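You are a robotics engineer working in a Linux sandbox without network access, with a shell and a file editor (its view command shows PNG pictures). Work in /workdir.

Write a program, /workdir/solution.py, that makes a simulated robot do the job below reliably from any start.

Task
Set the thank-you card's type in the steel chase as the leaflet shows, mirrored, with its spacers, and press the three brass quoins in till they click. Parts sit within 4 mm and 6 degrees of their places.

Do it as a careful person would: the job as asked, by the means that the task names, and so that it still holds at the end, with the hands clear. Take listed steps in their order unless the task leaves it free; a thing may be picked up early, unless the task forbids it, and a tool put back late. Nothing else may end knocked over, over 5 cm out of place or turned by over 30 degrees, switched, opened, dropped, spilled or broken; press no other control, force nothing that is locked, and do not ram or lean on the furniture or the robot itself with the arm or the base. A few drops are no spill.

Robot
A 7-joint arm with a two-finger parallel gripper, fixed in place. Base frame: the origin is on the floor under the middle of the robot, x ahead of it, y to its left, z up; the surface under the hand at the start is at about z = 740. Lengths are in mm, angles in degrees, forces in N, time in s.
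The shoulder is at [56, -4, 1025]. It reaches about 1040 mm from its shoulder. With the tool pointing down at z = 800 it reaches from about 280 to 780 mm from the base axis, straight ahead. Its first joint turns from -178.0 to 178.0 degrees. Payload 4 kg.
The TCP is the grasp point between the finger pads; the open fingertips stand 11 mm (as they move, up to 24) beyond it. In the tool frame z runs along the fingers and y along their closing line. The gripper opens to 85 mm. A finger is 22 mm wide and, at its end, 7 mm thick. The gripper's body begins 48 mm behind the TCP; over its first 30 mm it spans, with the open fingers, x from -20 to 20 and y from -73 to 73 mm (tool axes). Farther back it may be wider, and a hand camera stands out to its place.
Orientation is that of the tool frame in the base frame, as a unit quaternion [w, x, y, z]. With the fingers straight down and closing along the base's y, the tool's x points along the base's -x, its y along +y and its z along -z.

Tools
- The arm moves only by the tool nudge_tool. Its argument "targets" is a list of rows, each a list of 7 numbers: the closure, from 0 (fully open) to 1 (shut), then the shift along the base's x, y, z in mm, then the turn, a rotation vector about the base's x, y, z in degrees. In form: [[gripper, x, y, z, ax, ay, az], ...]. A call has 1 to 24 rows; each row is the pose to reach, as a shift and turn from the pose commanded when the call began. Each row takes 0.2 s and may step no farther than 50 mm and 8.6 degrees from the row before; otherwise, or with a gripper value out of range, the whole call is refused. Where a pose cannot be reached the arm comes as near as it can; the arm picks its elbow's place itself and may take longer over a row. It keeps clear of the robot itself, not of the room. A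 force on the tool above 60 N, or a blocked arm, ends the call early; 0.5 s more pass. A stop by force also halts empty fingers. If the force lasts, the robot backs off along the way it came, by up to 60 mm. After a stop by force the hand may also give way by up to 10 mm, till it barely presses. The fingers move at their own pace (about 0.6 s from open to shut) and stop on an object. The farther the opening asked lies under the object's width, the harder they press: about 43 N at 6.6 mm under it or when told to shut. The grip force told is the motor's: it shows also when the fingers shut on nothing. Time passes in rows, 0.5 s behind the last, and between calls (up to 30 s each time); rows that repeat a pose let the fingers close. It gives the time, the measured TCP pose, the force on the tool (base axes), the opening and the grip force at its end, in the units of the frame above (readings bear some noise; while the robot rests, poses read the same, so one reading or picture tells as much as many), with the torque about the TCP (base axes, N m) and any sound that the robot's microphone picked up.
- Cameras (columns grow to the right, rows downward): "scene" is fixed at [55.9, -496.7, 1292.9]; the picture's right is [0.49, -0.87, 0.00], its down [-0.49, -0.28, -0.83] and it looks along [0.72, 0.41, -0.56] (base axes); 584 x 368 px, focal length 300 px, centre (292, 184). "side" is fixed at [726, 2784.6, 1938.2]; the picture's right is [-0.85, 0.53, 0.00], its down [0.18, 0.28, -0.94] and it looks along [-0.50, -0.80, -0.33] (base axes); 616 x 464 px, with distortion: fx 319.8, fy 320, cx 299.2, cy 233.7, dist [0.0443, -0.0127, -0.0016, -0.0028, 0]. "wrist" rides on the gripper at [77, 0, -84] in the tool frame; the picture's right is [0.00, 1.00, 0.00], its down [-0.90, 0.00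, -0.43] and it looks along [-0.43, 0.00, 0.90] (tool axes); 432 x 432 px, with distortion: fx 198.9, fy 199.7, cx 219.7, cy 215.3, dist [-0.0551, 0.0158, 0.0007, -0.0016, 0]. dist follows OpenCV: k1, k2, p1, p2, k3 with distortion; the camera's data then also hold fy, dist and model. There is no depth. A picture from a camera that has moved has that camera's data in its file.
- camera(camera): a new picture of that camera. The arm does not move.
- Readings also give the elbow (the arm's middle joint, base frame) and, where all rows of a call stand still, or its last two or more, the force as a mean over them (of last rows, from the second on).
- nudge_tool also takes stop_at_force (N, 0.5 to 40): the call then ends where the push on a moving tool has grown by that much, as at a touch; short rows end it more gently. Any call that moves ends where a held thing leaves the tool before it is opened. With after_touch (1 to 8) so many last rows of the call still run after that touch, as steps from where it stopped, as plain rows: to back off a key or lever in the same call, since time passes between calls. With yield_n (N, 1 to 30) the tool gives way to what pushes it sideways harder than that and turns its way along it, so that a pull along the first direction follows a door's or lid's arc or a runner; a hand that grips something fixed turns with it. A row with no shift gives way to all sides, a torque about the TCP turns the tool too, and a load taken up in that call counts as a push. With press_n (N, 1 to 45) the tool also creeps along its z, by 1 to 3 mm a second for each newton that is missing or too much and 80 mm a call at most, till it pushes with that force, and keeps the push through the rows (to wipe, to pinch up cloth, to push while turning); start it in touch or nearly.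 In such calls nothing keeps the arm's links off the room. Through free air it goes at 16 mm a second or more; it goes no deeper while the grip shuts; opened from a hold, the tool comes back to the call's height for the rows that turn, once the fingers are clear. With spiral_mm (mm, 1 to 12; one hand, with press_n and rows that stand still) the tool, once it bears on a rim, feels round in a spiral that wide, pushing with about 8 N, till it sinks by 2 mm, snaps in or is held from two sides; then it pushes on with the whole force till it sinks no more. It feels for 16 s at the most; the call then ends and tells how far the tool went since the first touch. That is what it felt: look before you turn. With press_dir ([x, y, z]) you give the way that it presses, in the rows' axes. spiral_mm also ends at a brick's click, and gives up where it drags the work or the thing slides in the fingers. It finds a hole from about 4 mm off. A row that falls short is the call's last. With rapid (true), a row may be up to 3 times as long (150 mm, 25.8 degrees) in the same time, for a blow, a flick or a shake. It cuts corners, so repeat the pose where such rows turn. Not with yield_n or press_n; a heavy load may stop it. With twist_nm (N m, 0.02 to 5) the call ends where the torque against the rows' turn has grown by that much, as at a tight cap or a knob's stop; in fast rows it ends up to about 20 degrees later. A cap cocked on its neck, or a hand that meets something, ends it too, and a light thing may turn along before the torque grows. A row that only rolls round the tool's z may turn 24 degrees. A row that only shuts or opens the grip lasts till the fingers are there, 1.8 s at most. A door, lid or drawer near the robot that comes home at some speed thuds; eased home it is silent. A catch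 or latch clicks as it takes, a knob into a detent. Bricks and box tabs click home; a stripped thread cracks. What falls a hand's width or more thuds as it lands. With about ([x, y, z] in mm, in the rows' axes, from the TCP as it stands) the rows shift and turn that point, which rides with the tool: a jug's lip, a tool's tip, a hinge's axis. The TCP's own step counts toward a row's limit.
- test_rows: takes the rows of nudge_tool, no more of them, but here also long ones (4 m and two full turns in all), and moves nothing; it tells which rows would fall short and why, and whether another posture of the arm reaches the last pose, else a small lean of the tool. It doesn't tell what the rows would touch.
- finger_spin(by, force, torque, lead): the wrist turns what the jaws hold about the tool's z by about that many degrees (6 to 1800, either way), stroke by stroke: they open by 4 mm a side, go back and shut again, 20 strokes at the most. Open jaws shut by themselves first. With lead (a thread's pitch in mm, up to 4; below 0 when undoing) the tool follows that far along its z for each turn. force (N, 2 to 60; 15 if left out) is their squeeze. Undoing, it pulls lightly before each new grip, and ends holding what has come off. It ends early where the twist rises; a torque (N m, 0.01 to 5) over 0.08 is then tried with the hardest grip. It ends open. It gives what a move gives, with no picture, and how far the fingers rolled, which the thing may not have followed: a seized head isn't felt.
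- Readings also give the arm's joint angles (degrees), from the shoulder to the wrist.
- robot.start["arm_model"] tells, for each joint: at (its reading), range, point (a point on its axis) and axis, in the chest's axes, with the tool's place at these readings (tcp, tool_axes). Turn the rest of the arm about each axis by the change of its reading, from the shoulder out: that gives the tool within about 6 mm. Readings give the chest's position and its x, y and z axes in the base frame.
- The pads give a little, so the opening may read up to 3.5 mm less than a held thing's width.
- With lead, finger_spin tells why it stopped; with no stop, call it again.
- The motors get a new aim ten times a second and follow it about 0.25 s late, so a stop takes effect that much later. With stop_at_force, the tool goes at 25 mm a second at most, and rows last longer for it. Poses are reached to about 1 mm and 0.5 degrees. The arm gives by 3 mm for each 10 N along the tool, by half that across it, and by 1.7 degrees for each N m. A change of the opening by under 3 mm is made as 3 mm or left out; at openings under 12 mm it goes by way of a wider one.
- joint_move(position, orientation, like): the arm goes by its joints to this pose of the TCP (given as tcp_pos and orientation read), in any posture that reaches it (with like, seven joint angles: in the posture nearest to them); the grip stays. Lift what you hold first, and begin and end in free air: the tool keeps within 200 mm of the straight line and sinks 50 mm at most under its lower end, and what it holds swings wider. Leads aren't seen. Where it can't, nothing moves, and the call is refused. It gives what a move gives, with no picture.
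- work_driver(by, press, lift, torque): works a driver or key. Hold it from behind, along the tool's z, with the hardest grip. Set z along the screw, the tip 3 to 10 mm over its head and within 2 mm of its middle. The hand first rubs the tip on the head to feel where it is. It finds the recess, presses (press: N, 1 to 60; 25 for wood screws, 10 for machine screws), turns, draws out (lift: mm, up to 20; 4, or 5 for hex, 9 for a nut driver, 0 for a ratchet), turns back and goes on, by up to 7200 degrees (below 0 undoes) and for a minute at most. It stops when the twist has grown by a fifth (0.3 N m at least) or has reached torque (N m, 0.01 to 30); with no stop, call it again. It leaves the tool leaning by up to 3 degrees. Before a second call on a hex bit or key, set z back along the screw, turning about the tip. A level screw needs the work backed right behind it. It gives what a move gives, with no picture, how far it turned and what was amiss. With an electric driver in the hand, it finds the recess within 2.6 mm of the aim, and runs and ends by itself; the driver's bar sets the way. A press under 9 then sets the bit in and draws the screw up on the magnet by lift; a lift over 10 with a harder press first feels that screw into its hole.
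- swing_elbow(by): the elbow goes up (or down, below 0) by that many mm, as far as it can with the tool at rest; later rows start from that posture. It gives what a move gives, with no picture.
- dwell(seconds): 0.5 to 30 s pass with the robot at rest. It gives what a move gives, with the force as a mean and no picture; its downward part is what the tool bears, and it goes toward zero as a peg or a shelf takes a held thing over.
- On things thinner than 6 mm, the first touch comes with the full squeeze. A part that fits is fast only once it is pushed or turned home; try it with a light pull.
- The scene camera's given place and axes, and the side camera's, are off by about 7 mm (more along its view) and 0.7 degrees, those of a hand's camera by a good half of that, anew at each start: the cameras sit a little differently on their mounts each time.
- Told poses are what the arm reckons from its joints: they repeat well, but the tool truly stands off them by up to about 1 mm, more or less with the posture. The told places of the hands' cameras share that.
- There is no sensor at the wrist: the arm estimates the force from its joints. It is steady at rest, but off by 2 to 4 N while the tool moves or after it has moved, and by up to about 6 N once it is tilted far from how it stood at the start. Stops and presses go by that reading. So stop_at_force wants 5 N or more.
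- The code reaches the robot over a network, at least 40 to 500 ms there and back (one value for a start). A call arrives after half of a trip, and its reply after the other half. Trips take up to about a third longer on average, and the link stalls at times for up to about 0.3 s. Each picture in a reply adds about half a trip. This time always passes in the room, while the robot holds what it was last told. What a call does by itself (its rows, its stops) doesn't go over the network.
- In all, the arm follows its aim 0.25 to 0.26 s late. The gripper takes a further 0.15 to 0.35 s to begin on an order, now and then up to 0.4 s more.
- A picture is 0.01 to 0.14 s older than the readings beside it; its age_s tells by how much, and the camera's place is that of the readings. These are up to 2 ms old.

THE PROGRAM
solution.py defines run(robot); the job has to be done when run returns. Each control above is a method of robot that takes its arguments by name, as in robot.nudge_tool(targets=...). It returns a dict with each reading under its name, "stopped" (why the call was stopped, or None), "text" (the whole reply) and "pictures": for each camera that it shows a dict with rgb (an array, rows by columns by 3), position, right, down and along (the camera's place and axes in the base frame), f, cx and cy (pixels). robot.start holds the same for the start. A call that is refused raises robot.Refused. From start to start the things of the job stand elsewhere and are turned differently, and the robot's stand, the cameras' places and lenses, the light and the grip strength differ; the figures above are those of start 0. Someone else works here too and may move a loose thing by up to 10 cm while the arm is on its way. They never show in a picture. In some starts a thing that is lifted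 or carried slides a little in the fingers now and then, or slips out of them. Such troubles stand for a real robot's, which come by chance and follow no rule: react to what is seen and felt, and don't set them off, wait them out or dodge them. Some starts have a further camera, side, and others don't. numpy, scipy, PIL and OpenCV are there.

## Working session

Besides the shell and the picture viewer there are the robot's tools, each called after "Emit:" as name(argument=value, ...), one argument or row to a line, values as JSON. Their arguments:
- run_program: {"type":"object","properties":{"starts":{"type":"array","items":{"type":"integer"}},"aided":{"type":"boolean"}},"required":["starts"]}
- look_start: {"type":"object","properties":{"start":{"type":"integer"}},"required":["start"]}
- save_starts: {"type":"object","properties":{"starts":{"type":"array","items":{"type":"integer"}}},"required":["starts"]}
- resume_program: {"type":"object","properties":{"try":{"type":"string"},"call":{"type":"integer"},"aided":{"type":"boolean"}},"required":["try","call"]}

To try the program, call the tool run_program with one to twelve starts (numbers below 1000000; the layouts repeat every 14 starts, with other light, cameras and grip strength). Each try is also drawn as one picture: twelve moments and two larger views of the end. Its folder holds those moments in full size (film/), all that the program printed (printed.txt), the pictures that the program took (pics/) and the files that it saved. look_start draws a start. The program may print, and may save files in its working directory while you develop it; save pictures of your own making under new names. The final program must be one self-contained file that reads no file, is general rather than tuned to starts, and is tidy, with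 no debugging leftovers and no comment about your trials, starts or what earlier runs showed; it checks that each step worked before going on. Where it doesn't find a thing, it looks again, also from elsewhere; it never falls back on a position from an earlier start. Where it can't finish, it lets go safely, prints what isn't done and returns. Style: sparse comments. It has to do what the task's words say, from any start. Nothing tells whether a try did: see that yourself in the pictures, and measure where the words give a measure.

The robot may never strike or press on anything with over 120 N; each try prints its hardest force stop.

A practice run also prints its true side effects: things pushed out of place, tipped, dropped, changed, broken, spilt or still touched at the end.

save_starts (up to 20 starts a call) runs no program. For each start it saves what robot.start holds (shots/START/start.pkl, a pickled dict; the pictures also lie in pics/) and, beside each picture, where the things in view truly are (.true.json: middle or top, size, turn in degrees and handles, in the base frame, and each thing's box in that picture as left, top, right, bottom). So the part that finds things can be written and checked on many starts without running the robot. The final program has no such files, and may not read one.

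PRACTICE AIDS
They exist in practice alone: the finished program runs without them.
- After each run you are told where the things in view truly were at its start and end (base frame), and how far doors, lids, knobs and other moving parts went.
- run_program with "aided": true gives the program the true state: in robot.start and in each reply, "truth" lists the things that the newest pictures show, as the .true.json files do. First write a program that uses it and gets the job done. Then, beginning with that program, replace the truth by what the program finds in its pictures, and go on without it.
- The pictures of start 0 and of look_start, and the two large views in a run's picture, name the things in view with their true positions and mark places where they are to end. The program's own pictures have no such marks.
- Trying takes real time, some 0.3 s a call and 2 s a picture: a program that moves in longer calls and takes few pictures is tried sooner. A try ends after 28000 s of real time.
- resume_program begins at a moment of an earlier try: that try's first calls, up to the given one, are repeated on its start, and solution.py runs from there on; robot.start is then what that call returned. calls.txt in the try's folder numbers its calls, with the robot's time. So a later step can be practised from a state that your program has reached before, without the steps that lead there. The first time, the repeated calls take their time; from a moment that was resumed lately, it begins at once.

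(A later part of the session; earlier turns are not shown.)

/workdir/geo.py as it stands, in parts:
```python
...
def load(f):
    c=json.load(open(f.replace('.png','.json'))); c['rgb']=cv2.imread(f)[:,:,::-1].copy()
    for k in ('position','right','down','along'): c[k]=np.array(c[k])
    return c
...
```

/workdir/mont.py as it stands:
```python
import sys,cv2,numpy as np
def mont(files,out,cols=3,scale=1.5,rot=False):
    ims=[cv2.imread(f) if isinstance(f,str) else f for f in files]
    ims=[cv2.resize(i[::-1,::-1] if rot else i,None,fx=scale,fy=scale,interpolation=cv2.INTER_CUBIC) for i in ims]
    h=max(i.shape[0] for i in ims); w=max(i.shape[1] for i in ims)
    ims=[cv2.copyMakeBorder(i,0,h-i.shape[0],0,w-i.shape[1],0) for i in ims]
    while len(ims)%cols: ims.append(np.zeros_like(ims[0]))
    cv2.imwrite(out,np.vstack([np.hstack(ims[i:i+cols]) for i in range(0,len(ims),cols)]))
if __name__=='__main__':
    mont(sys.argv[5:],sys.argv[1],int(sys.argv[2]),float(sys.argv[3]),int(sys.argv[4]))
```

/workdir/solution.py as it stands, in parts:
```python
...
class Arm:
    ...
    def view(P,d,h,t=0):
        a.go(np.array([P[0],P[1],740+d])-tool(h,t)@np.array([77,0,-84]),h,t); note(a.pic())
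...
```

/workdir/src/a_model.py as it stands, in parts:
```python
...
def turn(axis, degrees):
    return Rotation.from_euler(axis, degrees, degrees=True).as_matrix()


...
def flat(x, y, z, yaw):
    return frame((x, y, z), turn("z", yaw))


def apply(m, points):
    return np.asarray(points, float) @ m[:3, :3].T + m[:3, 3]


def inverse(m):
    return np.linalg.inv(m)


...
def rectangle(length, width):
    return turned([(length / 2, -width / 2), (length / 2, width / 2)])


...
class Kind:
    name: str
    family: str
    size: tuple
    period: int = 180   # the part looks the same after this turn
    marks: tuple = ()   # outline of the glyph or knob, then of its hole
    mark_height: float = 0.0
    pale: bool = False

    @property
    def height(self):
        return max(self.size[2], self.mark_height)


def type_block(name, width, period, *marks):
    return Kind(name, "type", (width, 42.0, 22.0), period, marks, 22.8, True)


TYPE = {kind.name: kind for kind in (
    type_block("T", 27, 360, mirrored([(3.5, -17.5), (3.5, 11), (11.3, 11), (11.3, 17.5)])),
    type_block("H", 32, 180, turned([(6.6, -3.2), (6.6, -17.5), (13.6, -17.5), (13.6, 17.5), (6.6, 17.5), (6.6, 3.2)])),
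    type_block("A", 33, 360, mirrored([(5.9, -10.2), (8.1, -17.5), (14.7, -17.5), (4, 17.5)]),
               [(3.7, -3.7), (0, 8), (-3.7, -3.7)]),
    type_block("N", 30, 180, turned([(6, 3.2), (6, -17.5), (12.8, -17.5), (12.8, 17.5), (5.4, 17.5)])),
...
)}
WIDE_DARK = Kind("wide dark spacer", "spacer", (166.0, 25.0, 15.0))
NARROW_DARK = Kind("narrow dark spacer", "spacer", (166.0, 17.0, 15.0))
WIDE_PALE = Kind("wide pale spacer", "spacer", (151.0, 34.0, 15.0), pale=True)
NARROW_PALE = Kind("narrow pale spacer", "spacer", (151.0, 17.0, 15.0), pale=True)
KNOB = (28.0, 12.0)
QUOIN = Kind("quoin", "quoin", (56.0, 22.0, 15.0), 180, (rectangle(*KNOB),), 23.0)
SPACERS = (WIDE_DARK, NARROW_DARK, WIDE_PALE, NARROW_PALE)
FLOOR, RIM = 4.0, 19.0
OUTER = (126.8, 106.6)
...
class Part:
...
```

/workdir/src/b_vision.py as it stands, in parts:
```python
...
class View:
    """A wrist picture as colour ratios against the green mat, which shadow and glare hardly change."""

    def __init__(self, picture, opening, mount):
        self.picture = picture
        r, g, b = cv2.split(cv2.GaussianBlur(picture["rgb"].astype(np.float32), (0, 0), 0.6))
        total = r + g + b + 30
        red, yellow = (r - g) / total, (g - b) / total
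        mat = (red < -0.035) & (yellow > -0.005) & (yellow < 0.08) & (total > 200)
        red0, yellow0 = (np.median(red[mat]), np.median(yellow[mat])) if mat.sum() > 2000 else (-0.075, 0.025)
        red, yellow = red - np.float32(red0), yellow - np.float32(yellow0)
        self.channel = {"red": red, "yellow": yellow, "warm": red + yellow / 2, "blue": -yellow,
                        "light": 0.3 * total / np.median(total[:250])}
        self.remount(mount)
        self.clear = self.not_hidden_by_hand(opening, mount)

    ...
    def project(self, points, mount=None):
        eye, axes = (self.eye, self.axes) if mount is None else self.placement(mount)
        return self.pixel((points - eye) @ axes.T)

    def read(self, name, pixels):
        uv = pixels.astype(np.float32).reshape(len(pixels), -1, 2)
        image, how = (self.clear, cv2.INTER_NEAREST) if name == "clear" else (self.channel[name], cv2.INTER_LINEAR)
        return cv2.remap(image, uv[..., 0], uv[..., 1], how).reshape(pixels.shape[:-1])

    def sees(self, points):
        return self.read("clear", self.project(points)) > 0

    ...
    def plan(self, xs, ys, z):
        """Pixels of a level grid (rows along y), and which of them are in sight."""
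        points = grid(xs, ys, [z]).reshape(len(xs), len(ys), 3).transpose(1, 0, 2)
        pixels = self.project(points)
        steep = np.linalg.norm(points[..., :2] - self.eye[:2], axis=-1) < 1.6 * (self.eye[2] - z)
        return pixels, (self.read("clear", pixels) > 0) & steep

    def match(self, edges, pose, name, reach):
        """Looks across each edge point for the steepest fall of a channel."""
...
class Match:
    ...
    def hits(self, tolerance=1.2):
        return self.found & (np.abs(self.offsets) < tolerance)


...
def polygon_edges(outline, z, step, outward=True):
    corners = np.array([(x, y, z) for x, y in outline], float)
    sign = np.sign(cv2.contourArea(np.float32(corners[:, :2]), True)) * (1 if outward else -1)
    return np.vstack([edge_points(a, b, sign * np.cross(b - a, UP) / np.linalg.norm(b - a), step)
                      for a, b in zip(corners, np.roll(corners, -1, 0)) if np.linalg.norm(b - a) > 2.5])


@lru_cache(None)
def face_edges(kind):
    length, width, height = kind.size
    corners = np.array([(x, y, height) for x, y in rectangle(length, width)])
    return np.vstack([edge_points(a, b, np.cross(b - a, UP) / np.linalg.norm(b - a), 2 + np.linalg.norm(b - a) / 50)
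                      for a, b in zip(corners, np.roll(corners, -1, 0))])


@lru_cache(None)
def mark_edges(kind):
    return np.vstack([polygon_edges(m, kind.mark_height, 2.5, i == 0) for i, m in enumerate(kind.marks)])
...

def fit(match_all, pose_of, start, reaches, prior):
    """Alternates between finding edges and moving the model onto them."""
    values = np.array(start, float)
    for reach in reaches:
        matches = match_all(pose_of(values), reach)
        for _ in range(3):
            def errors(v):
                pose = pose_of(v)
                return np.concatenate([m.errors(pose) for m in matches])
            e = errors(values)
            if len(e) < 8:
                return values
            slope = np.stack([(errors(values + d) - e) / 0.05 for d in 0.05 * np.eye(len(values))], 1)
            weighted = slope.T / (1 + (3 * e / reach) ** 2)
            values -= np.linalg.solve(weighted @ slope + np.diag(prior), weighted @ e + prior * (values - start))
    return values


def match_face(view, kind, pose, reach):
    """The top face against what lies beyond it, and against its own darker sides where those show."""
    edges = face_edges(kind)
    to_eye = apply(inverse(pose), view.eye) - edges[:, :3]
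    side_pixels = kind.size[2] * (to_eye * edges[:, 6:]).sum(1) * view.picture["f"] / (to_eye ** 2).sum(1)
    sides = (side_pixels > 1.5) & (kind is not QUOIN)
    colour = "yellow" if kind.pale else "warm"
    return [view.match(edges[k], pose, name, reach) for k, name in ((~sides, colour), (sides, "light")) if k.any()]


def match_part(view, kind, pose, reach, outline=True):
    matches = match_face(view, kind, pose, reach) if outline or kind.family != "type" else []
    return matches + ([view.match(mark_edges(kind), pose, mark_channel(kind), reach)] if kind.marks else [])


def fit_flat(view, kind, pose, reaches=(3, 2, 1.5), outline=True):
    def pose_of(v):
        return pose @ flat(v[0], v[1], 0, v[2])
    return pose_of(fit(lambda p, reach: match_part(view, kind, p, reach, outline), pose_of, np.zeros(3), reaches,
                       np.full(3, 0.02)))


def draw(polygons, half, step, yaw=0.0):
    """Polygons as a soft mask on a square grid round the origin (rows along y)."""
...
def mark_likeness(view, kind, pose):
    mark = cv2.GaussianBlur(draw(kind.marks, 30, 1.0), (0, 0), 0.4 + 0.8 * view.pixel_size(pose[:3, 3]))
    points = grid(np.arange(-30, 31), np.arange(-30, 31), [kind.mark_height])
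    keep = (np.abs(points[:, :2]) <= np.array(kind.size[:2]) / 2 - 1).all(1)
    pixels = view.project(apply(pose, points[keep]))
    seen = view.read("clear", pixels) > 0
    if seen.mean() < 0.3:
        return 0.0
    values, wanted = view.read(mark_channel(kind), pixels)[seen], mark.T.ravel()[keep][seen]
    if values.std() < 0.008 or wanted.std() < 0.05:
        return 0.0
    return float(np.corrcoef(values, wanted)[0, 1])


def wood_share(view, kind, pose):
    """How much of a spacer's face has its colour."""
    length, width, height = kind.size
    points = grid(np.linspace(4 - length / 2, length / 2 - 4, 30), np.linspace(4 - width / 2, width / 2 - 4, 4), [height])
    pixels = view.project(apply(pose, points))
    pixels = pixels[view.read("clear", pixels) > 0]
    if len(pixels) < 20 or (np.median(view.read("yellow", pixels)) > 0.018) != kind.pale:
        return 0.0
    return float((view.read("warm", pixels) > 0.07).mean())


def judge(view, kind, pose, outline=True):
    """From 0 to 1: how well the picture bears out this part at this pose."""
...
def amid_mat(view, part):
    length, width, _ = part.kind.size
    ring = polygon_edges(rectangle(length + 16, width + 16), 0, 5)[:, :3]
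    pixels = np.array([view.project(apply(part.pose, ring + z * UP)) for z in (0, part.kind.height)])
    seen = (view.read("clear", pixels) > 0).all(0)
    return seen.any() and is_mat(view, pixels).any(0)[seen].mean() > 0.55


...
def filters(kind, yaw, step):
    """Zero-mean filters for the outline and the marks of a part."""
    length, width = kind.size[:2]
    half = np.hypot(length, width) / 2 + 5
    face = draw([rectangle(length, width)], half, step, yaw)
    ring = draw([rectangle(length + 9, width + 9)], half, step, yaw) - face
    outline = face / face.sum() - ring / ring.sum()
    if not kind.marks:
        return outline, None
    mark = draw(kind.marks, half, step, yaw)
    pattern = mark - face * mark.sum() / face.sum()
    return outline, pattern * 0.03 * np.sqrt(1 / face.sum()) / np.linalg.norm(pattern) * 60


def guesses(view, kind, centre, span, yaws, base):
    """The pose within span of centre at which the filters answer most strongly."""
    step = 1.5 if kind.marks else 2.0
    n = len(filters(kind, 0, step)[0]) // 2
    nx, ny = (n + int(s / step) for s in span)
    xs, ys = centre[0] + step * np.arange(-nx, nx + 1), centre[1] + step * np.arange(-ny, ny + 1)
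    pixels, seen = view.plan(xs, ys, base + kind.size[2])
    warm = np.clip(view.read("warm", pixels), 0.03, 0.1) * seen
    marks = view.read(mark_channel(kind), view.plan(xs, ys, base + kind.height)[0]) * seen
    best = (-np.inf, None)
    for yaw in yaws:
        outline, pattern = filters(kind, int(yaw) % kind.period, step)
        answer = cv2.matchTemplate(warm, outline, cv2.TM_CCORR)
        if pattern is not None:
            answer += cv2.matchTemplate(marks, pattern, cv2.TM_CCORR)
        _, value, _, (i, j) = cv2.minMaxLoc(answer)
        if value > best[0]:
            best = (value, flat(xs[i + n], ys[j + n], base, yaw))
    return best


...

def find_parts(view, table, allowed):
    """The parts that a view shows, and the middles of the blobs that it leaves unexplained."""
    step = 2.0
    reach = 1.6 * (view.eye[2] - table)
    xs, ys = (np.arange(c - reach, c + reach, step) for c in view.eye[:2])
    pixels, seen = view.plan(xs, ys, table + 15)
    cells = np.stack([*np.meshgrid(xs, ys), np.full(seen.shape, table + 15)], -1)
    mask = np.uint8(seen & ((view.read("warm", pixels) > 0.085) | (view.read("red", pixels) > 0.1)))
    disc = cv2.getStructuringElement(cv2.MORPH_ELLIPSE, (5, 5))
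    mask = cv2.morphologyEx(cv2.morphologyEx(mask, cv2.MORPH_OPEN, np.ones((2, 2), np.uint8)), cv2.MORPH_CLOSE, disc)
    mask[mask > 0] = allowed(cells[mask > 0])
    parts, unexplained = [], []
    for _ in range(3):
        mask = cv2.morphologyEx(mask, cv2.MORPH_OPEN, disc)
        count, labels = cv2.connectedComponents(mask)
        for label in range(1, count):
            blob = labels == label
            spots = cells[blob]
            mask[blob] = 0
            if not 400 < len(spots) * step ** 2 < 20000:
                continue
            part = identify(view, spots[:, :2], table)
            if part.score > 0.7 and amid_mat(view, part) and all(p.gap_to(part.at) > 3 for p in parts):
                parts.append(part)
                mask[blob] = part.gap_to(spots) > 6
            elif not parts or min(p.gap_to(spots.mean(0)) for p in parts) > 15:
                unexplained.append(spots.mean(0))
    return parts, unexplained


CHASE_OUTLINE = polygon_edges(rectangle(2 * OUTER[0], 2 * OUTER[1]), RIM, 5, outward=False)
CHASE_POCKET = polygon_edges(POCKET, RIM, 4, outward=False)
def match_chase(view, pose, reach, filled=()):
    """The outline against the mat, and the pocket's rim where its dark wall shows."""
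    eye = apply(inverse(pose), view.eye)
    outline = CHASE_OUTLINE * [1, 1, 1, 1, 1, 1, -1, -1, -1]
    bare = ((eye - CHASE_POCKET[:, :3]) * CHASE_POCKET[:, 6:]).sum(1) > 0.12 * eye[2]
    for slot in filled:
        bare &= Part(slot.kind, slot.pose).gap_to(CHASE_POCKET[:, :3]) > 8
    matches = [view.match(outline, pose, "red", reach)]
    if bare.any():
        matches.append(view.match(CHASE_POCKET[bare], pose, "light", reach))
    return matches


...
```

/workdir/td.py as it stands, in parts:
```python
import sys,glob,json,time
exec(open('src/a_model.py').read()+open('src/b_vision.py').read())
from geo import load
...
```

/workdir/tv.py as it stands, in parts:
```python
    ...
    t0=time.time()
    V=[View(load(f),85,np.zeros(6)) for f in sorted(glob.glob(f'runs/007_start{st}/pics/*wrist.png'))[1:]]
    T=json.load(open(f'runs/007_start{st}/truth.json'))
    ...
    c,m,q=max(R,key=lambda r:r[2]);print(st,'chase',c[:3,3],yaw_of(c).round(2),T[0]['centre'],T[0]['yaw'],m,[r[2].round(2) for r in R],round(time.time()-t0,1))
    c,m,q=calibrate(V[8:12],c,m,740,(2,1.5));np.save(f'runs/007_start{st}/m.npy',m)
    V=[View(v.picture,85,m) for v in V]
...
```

View /workdir/v/a.png

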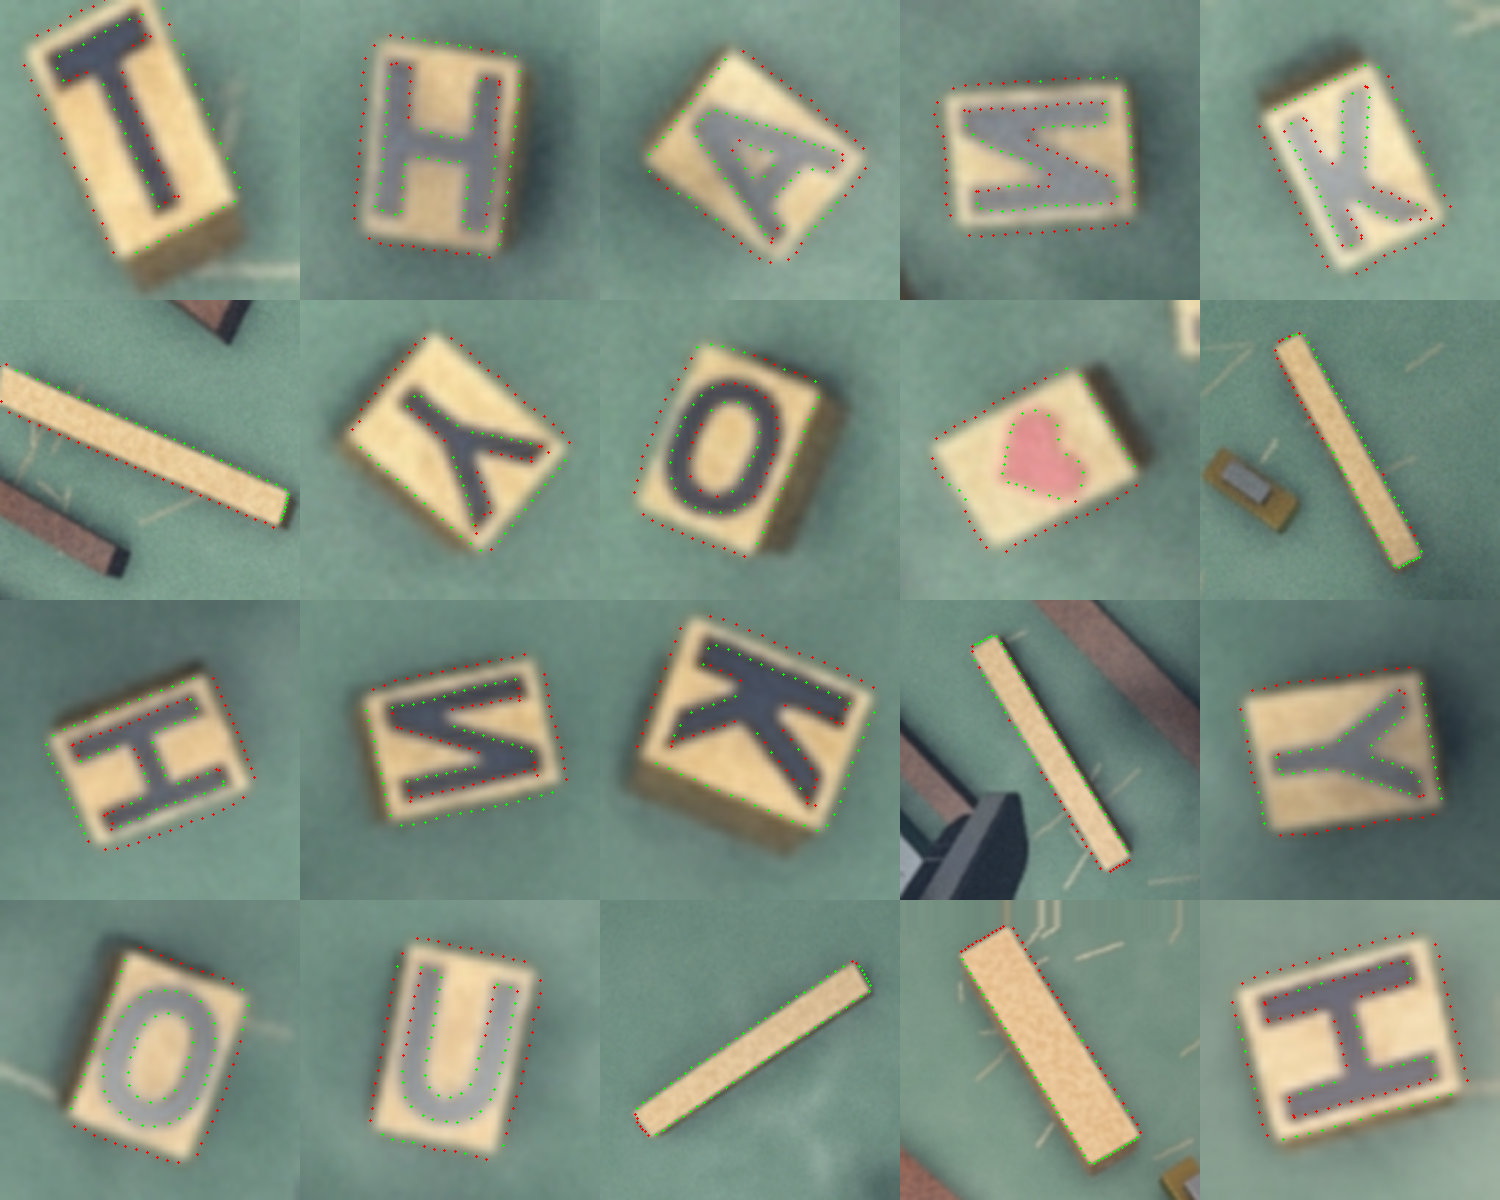

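```bash
cd /workdir && python3 - <<'E'
s=open('src/b_vision.py').read()
s=s.replace('''    """A wrist picture as colour ratios against the green mat, which shadow and glare hardly change."""''','''    """A wrist picture. Colour ratios against the green mat tell things apart; plain mixes locate their edges."""''')
s=s.replace('''        self.channel = {"red": red, "yellow": yellow, "warm": red + yellow / 2, "blue": -yellow,
                        "light": 0.3 * total / np.median(total[:250])}
''','''        self.channel = {"red": red, "yellow": yellow, "warm": red + yellow / 2}
        mixes = {"light": 0.3 * total, "pale wood": r - b / 2, "dark wood": r - g, "brass": r - b, "green": g}
        self.channel.update({name: mix / np.median(total[:250]) for name, mix in mixes.items()})
''')
a=s.index('@lru_cache(None)\ndef mark_edges'); b=s.index('def fit(')
s=s[:a]+'''@lru_cache(None)
def mark_edges(kind):
    return np.vstack([polygon_edges(m, kind.mark_height, 2.5, i > 0) for i, m in enumerate(kind.marks)])


def mark_channel(kind):
    return "green" if kind.name == "heart" else kind.stuff


'''+s[b:]
a=s.index('def match_face('); b=s.index('def match_part(')
s=s[:a]+'''def side_shows(view, pose, edges, height):
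    """Whether the wall under each edge of a top face is in sight."""
    to_eye = apply(inverse(pose), view.eye) - edges[:, :3]
    return height * (to_eye * edges[:, 6:]).sum(1) * view.picture["f"] / (to_eye ** 2).sum(1) > 1


def match_face(view, kind, pose, reach):
    edges = face_edges(kind)
    shaded = side_shows(view, pose, edges, kind.size[2]) & (kind.stuff == "dark wood")
    return [view.match(edges[k], pose, name, reach) for k, name in ((~shaded, kind.stuff), (shaded, "light")) if k.any()]


'''+s[b:]
s=s.replace("return float(np.corrcoef(values, wanted)[0, 1])","return -float(np.corrcoef(values, wanted)[0, 1])")
s=s.replace("!= kind.pale:",'!= (kind.stuff == "pale wood"):')
s=s.replace("pattern = mark - face * mark.sum() / face.sum()","pattern = face * mark.sum() / face.sum() - mark")
s=s.replace('''    marks = view.read(mark_channel(kind), view.plan(xs, ys, base + kind.height)[0]) * seen
''','''    marks = view.read("green" if kind.name == "heart" else "yellow", view.plan(xs, ys, base + kind.height)[0]) * seen
''')
s=s.replace('''view.read("green" if kind.name == "heart" else "yellow", view.plan(xs, ys, base + kind.height)[0]) * seen
''','''view.plan(xs, ys, base + kind.height)[0]
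    marks = (-view.read("red", marks) if kind.name == "heart" else view.read("yellow", marks)) * seen
''')
s=s.replace('''CHASE_OUTLINE = polygon_edges(rectangle(2 * OUTER[0], 2 * OUTER[1]), RIM, 5, outward=False)''','''CHASE_OUTLINE = polygon_edges(rectangle(2 * OUTER[0], 2 * OUTER[1]), RIM, 5)''')
s=s.replace('''    outline = CHASE_OUTLINE * [1, 1, 1, 1, 1, 1, -1, -1, -1]
''','''    outline = CHASE_OUTLINE[~side_shows(view, pose, CHASE_OUTLINE, RIM)]
''')
open('src/b_vision.py','w').write(s)
s=open('src/a_model.py').read()
s=s.replace("    pale: bool = False\n","").replace("    family: str\n","    family: str\n    stuff: str\n").replace(", pale=True","").replace("marks, 22.8, True)","marks, 22.8)")
s=s.replace('Kind(name, "type", ','Kind(name, "type", "pale wood", ').replace('dark spacer", "spacer", ','dark spacer", "spacer", "dark wood", ').replace('pale spacer", "spacer", ','pale spacer", "spacer", "pale wood", ').replace('"quoin", "quoin", ','"quoin", "quoin", "brass", ')
open('src/a_model.py','w').write(s)
E
python3 td.py; python3 tv.py 1 2 3 4 > /tmp/o1 & python3 tv.py 5 6 7 > /tmp/o2; wait; cat /tmp/o1 /tmp/o2 | grep -v chase
```

```text
1 narrow dark spacer never fully seen
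1 wide pale spacer never fully seen
4 narrow dark spacer never fully seen
4 letter t type never fully seen
6 letter y type never fully seen
   missing ['narrow dark spacer'] quoins []
   min best 0.77 min n 1 [0.13 0.63 1.44 0.02 0.26 0.77 0.83 0.96 1.  ] s/view 1.02
   missing ['heart ornament'] quoins []
   min best 0.94 min n 1 [0.36 0.99 1.74 0.   0.18 0.75 0.89 0.97 1.  ] s/view 0.9
   BAD 3 H [788.78 179.26 740.  ] 0.73 307 letter n type 1.1 0.5
   missing ['wide dark spacer', 'letter h type', 'letter n type', 'narrow pale spacer', 'letter u type'] quoins []
   min best 0.97 min n 1 [0.38 0.95 1.59 0.07 0.33 0.67 0.83 0.97 1.  ] s/view 0.98
   missing ['narrow dark spacer', 'heart ornament', 'heart ornament'] quoins []
   min best 0.94 min n 1 [0.28 1.12 2.56 0.02 0.27 0.87 0.82 0.95 1.  ] s/view 1.07
   BAD 1 H [448.12  31.91 740.  ] 0.71 469 letter n type 3.9 1.3
   missing ['wide dark spacer', 'heart ornament'] quoins []
   min best 0.91 min n 1 [0.61 1.26 2.12 0.03 0.25 0.64 0.85 0.96 1.  ] s/view 1.05
   BAD 15 T [703.69 255.64 740.  ] 0.72 189 letter t type 11.6 -179.5
   missing ['letter a type'] quoins [((12, -12), array([0.76])), ((17, -11), array([0.72]))]
   min best 0.72 min n 1 [0.32 1.07 2.1  0.04 0.21 0.62 0.88 0.97 1.  ] s/view 1.02
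   BAD 4 narrow dark spacer [ 641.81 -351.35  740.  ] 0.72 365 wide dark spacer 6.0 0.8
   missing ['narrow dark spacer', 'narrow pale spacer'] quoins []
   min best 0.88 min n 1 [0.45 1.44 2.75 0.07 0.49 0.95 0.9  0.96 1.  ] s/view 0.99Traceback (most recent call last):
  File "/workdir/td.py", line 27, in <module>
    mont(ims[:20],'v/a.png',5,1)
    ~~~~^^^^^^^^^^^^^^^^^^^^^^^^
  File "/workdir/mont.py", line 5, in mont
    h=max(i.shape[0] for i in ims); w=max(i.shape[1] for i in ims)
ValueError: max() iterable argument is empty
```

```bash
cd /workdir && cat > td.py <<'E'
import sys,glob,json,time
exec(open('src/a_model.py').read()+open('src/b_vision.py').read())
from geo import load
from mont import mont
np.set_printoptions(precision=2,suppress=True,linewidth=200)
ims=[]
old=identify
def identify(view,spots,base):
    p=old(view,spots,base)
    if (p.score<0.8 or not amid_mat(view,p)) and len(spots)<800 and view.sees(apply(p.pose,face_edges(p.kind)[:,:3])).mean()>0.8:
        v=view;k=p.kind;M=match_part(v,k,p.pose,2)
        u=v.project(p.at+[0,0,12]).round().astype(int);R=28;S=240/(2*R+1)
        im=cv2.getRectSubPix(v.picture['rgb'][:,:,::-1].copy(),(2*R+1,2*R+1),(float(u[0]),float(u[1])));im=cv2.resize(im,(240,240),interpolation=cv2.INTER_CUBIC)
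        for mm in M:
            for w,f in zip(v.project(apply(p.pose,mm.points)),mm.hits(1)): cv2.circle(im,tuple(np.int32(((w-u+R+.5)*S).round())),1,(0,255,0) if f else (0,0,255),-1)
        cv2.putText(im,f'{k.name[:8]} {p.score:.2f} {mark_likeness(v,k,p.pose) if k.marks else 0:.2f} {int(amid_mat(v,p))} {p.distance:.0f}',(3,15),0,0.5,(0,255,255),1)
        ims.append(im)
    return p
for st in (1,3,4):
    m=np.load(f'runs/007_start{st}/m.npy')
    for f in sorted(glob.glob(f'runs/007_start{st}/pics/*wrist.png'))[1:9]: find_parts(View(load(f),85,m),740,lambda P:(P[:,0]>280)&(P[:,0]<900))
mont(ims[:35],'v/a.png',7,1)
E
python3 td.py
```

```text
(no output)
```

View /workdir/v/a.png

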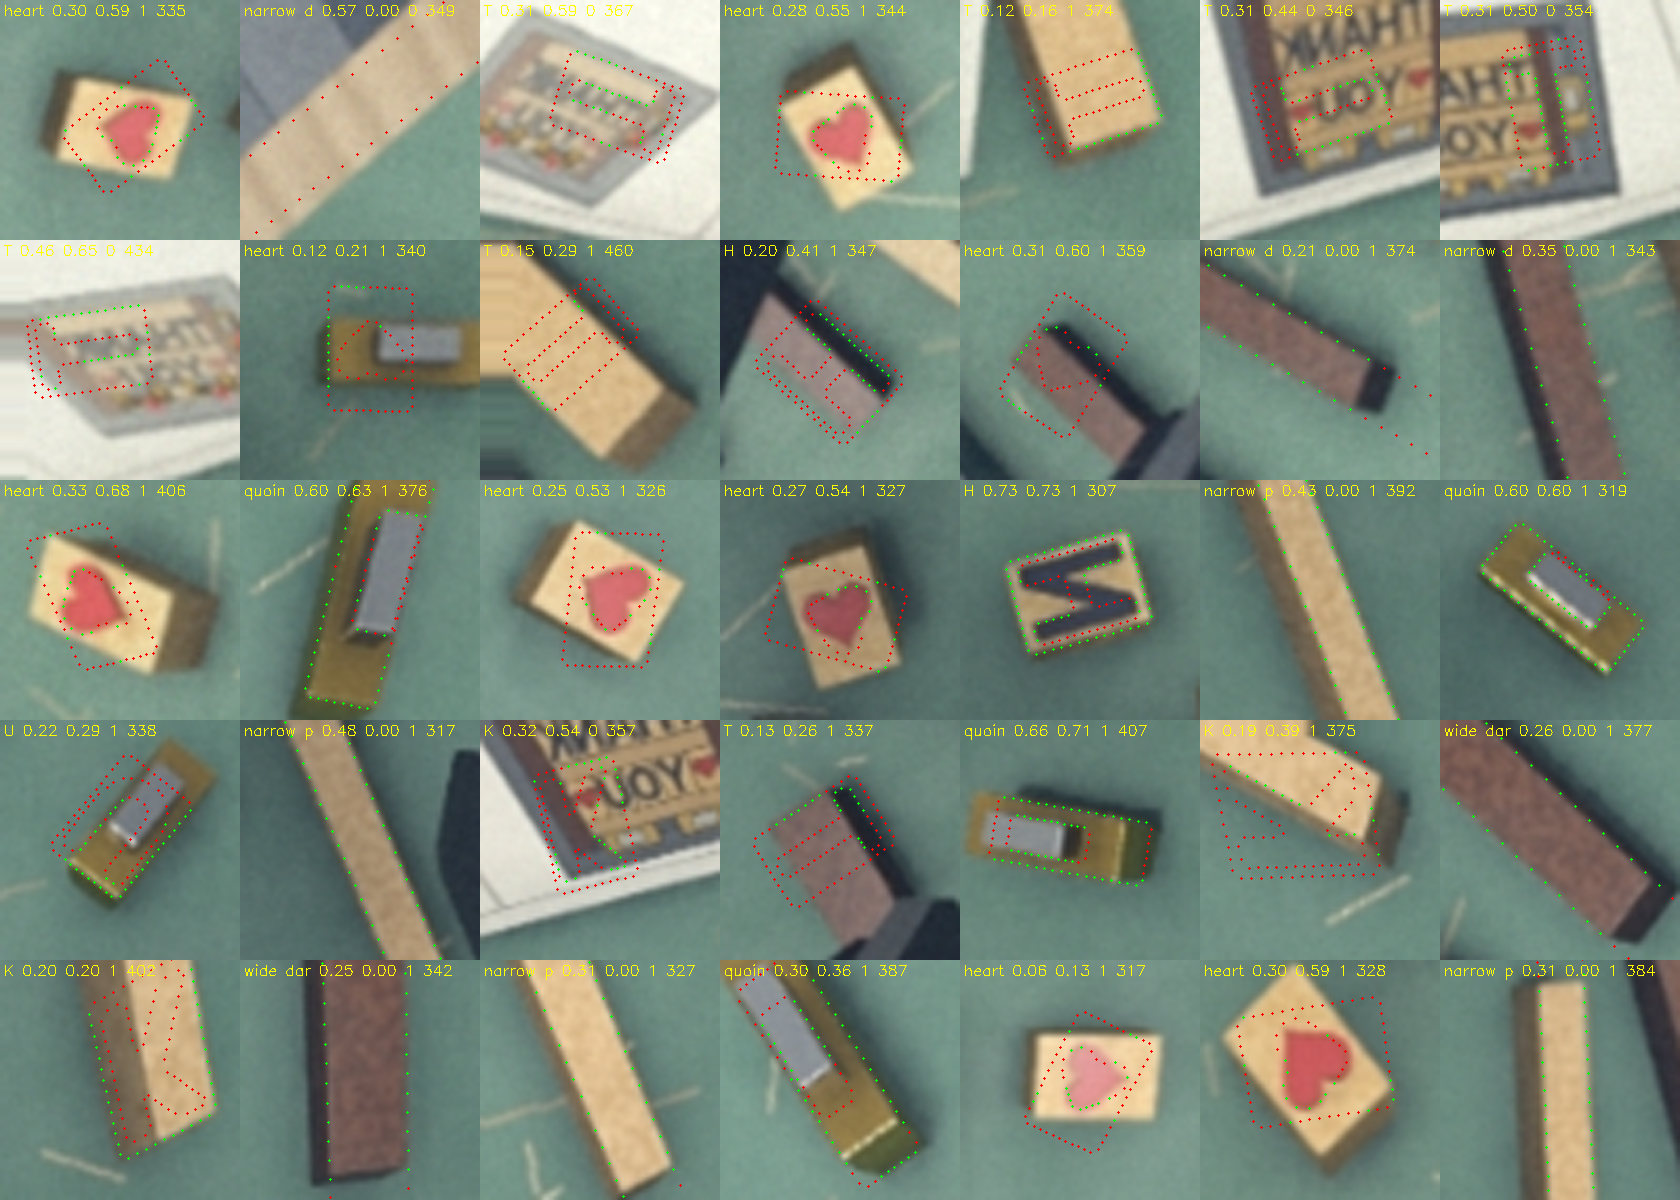

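```bash
cd /workdir && python3 - <<'E'
s=open('src/b_vision.py').read()
a=s.index('@lru_cache(None)\ndef filters'); b=s.index('def find_parts(')
s=s[:a]+'''@lru_cache(4096)
def template(kind, yaw, step, lean):
    """The part's face from above and the area to compare; lean is how far its raised mark appears shifted."""
    length, width = kind.size[:2]
    half = np.hypot(length + 9, width + 9) / 2
    face = draw([rectangle(length, width)], half, step, yaw)
    if kind.marks:
        shift = turn("z", -yaw)[:2, :2] @ lean
        face *= 1 - draw([np.array(m) + shift for m in kind.marks], half, step, yaw)
    return cv2.GaussianBlur(face, (0, 0), 0.7), np.uint8(draw([rectangle(length + 9, width + 9)], half, step, yaw) > 0.5)


def guess(view, kind, centre, span, yaws, base):
    """The best correlation with the part within span of centre, and the pose there."""
    step, top = 1.5 if kind.marks else 2.0, base + kind.size[2]
    lean = tuple(np.round((centre - view.eye[:2]) * (kind.height - kind.size[2]) / (view.eye[2] - top) * (kind is QUOIN)))
    n = len(template(kind, 0, step, lean)[0]) // 2
    xs, ys = (c + step * np.arange(-n - int(s / step), n + int(s / step) + 1) for c, s in zip(centre, span))
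    pixels, seen = view.plan(xs, ys, top)
    image = view.read(mark_channel(kind), pixels)
    image[~seen] = image.mean()
    best = (-np.inf, flat(*centre, base, 0))
    for yaw in yaws:
        face, area = template(kind, int(yaw) % kind.period, step, lean)
        answer = np.nan_to_num(cv2.matchTemplate(image, face, cv2.TM_CCOEFF_NORMED, mask=area), posinf=0, neginf=0)
        _, value, _, (i, j) = cv2.minMaxLoc(answer)
        if value > best[0]:
            best = (value, flat(xs[i + n], ys[j + n], base, yaw))
    return best


def identify(view, spots, base):
    """The part that best explains a blob, given as the x and y of its cells."""
    _, sides, angle = cv2.minAreaRect(np.float32(spots))
    long, short = max(sides), min(sides)
    angle += 90 * (sides[1] > sides[0])
    middle, span = (spots.min(0) + spots.max(0)) / 2, np.ptp(spots, axis=0) / 2
    trials = []
    if long > 90:
        yaws = 2 * round(angle / 2) + np.arange(-4, 5, 2) if short < 48 else np.arange(0, 180, 4)
        trials += [(k, guess(view, k, middle, span, yaws, base)[1]) for k in SPACERS]
    if long <= 90 or short > 30 or long > 185:
        small = [(k, *guess(view, k, middle, np.maximum(span - 8, 10), range(0, k.period, 10), base))
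                 for k in (*TYPE.values(), QUOIN)]
        trials += [(k, pose) for k, _, pose in sorted(small, key=lambda s: -s[1])[:3]]
    parts = []
    for kind, pose in trials:
        pose = fit_flat(view, kind, pose)
        parts.append(Part(kind, pose, judge(view, kind, pose), np.linalg.norm(view.eye - pose[:3, 3])))
    return max(parts, key=lambda p: p.score)


'''+s[b:]
s=s.replace("part.score > 0.7 and","part.score > 0.77 and")
open('src/b_vision.py','w').write(s)
E
python3 td.py; python3 tv.py 1 2 3 4 > /tmp/o1 & python3 tv.py 5 6 7 > /tmp/o2; wait; cat /tmp/o1 /tmp/o2 | grep -v chase
```

```text
   missing ['narrow dark spacer'] quoins []
   min best 0.77 min n 1 [0.15 0.65 1.39 0.02 0.29 0.84 0.86 0.96 1.  ] s/view 2.41
   missing [] quoins []
   min best 0.94 min n 1 [0.37 0.99 1.97 0.   0.22 0.75 0.9  0.97 1.  ] s/view 2.25
   missing ['wide dark spacer', 'letter h type', 'letter u type'] quoins []
   min best 0.97 min n 1 [0.41 0.92 1.55 0.06 0.3  0.67 0.91 0.97 1.  ] s/view 2.36
   missing ['narrow dark spacer'] quoins []
   min best 0.94 min n 1 [0.3  1.15 2.74 0.01 0.27 0.86 0.88 0.95 1.  ] s/view 2.55
   missing ['wide dark spacer'] quoins []
   min best 0.91 min n 1 [0.61 1.31 2.28 0.02 0.26 0.64 0.85 0.96 1.  ] s/view 2.53
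   missing ['letter a type'] quoins []
   min best 0.93 min n 1 [0.31 1.04 2.17 0.06 0.22 0.71 0.89 0.97 1.  ] s/view 2.51
   missing ['narrow dark spacer', 'narrow pale spacer'] quoins []
   min best 0.88 min n 1 [0.3  1.44 2.86 0.07 0.5  0.95 0.9  0.96 1.  ] s/view 2.32
```

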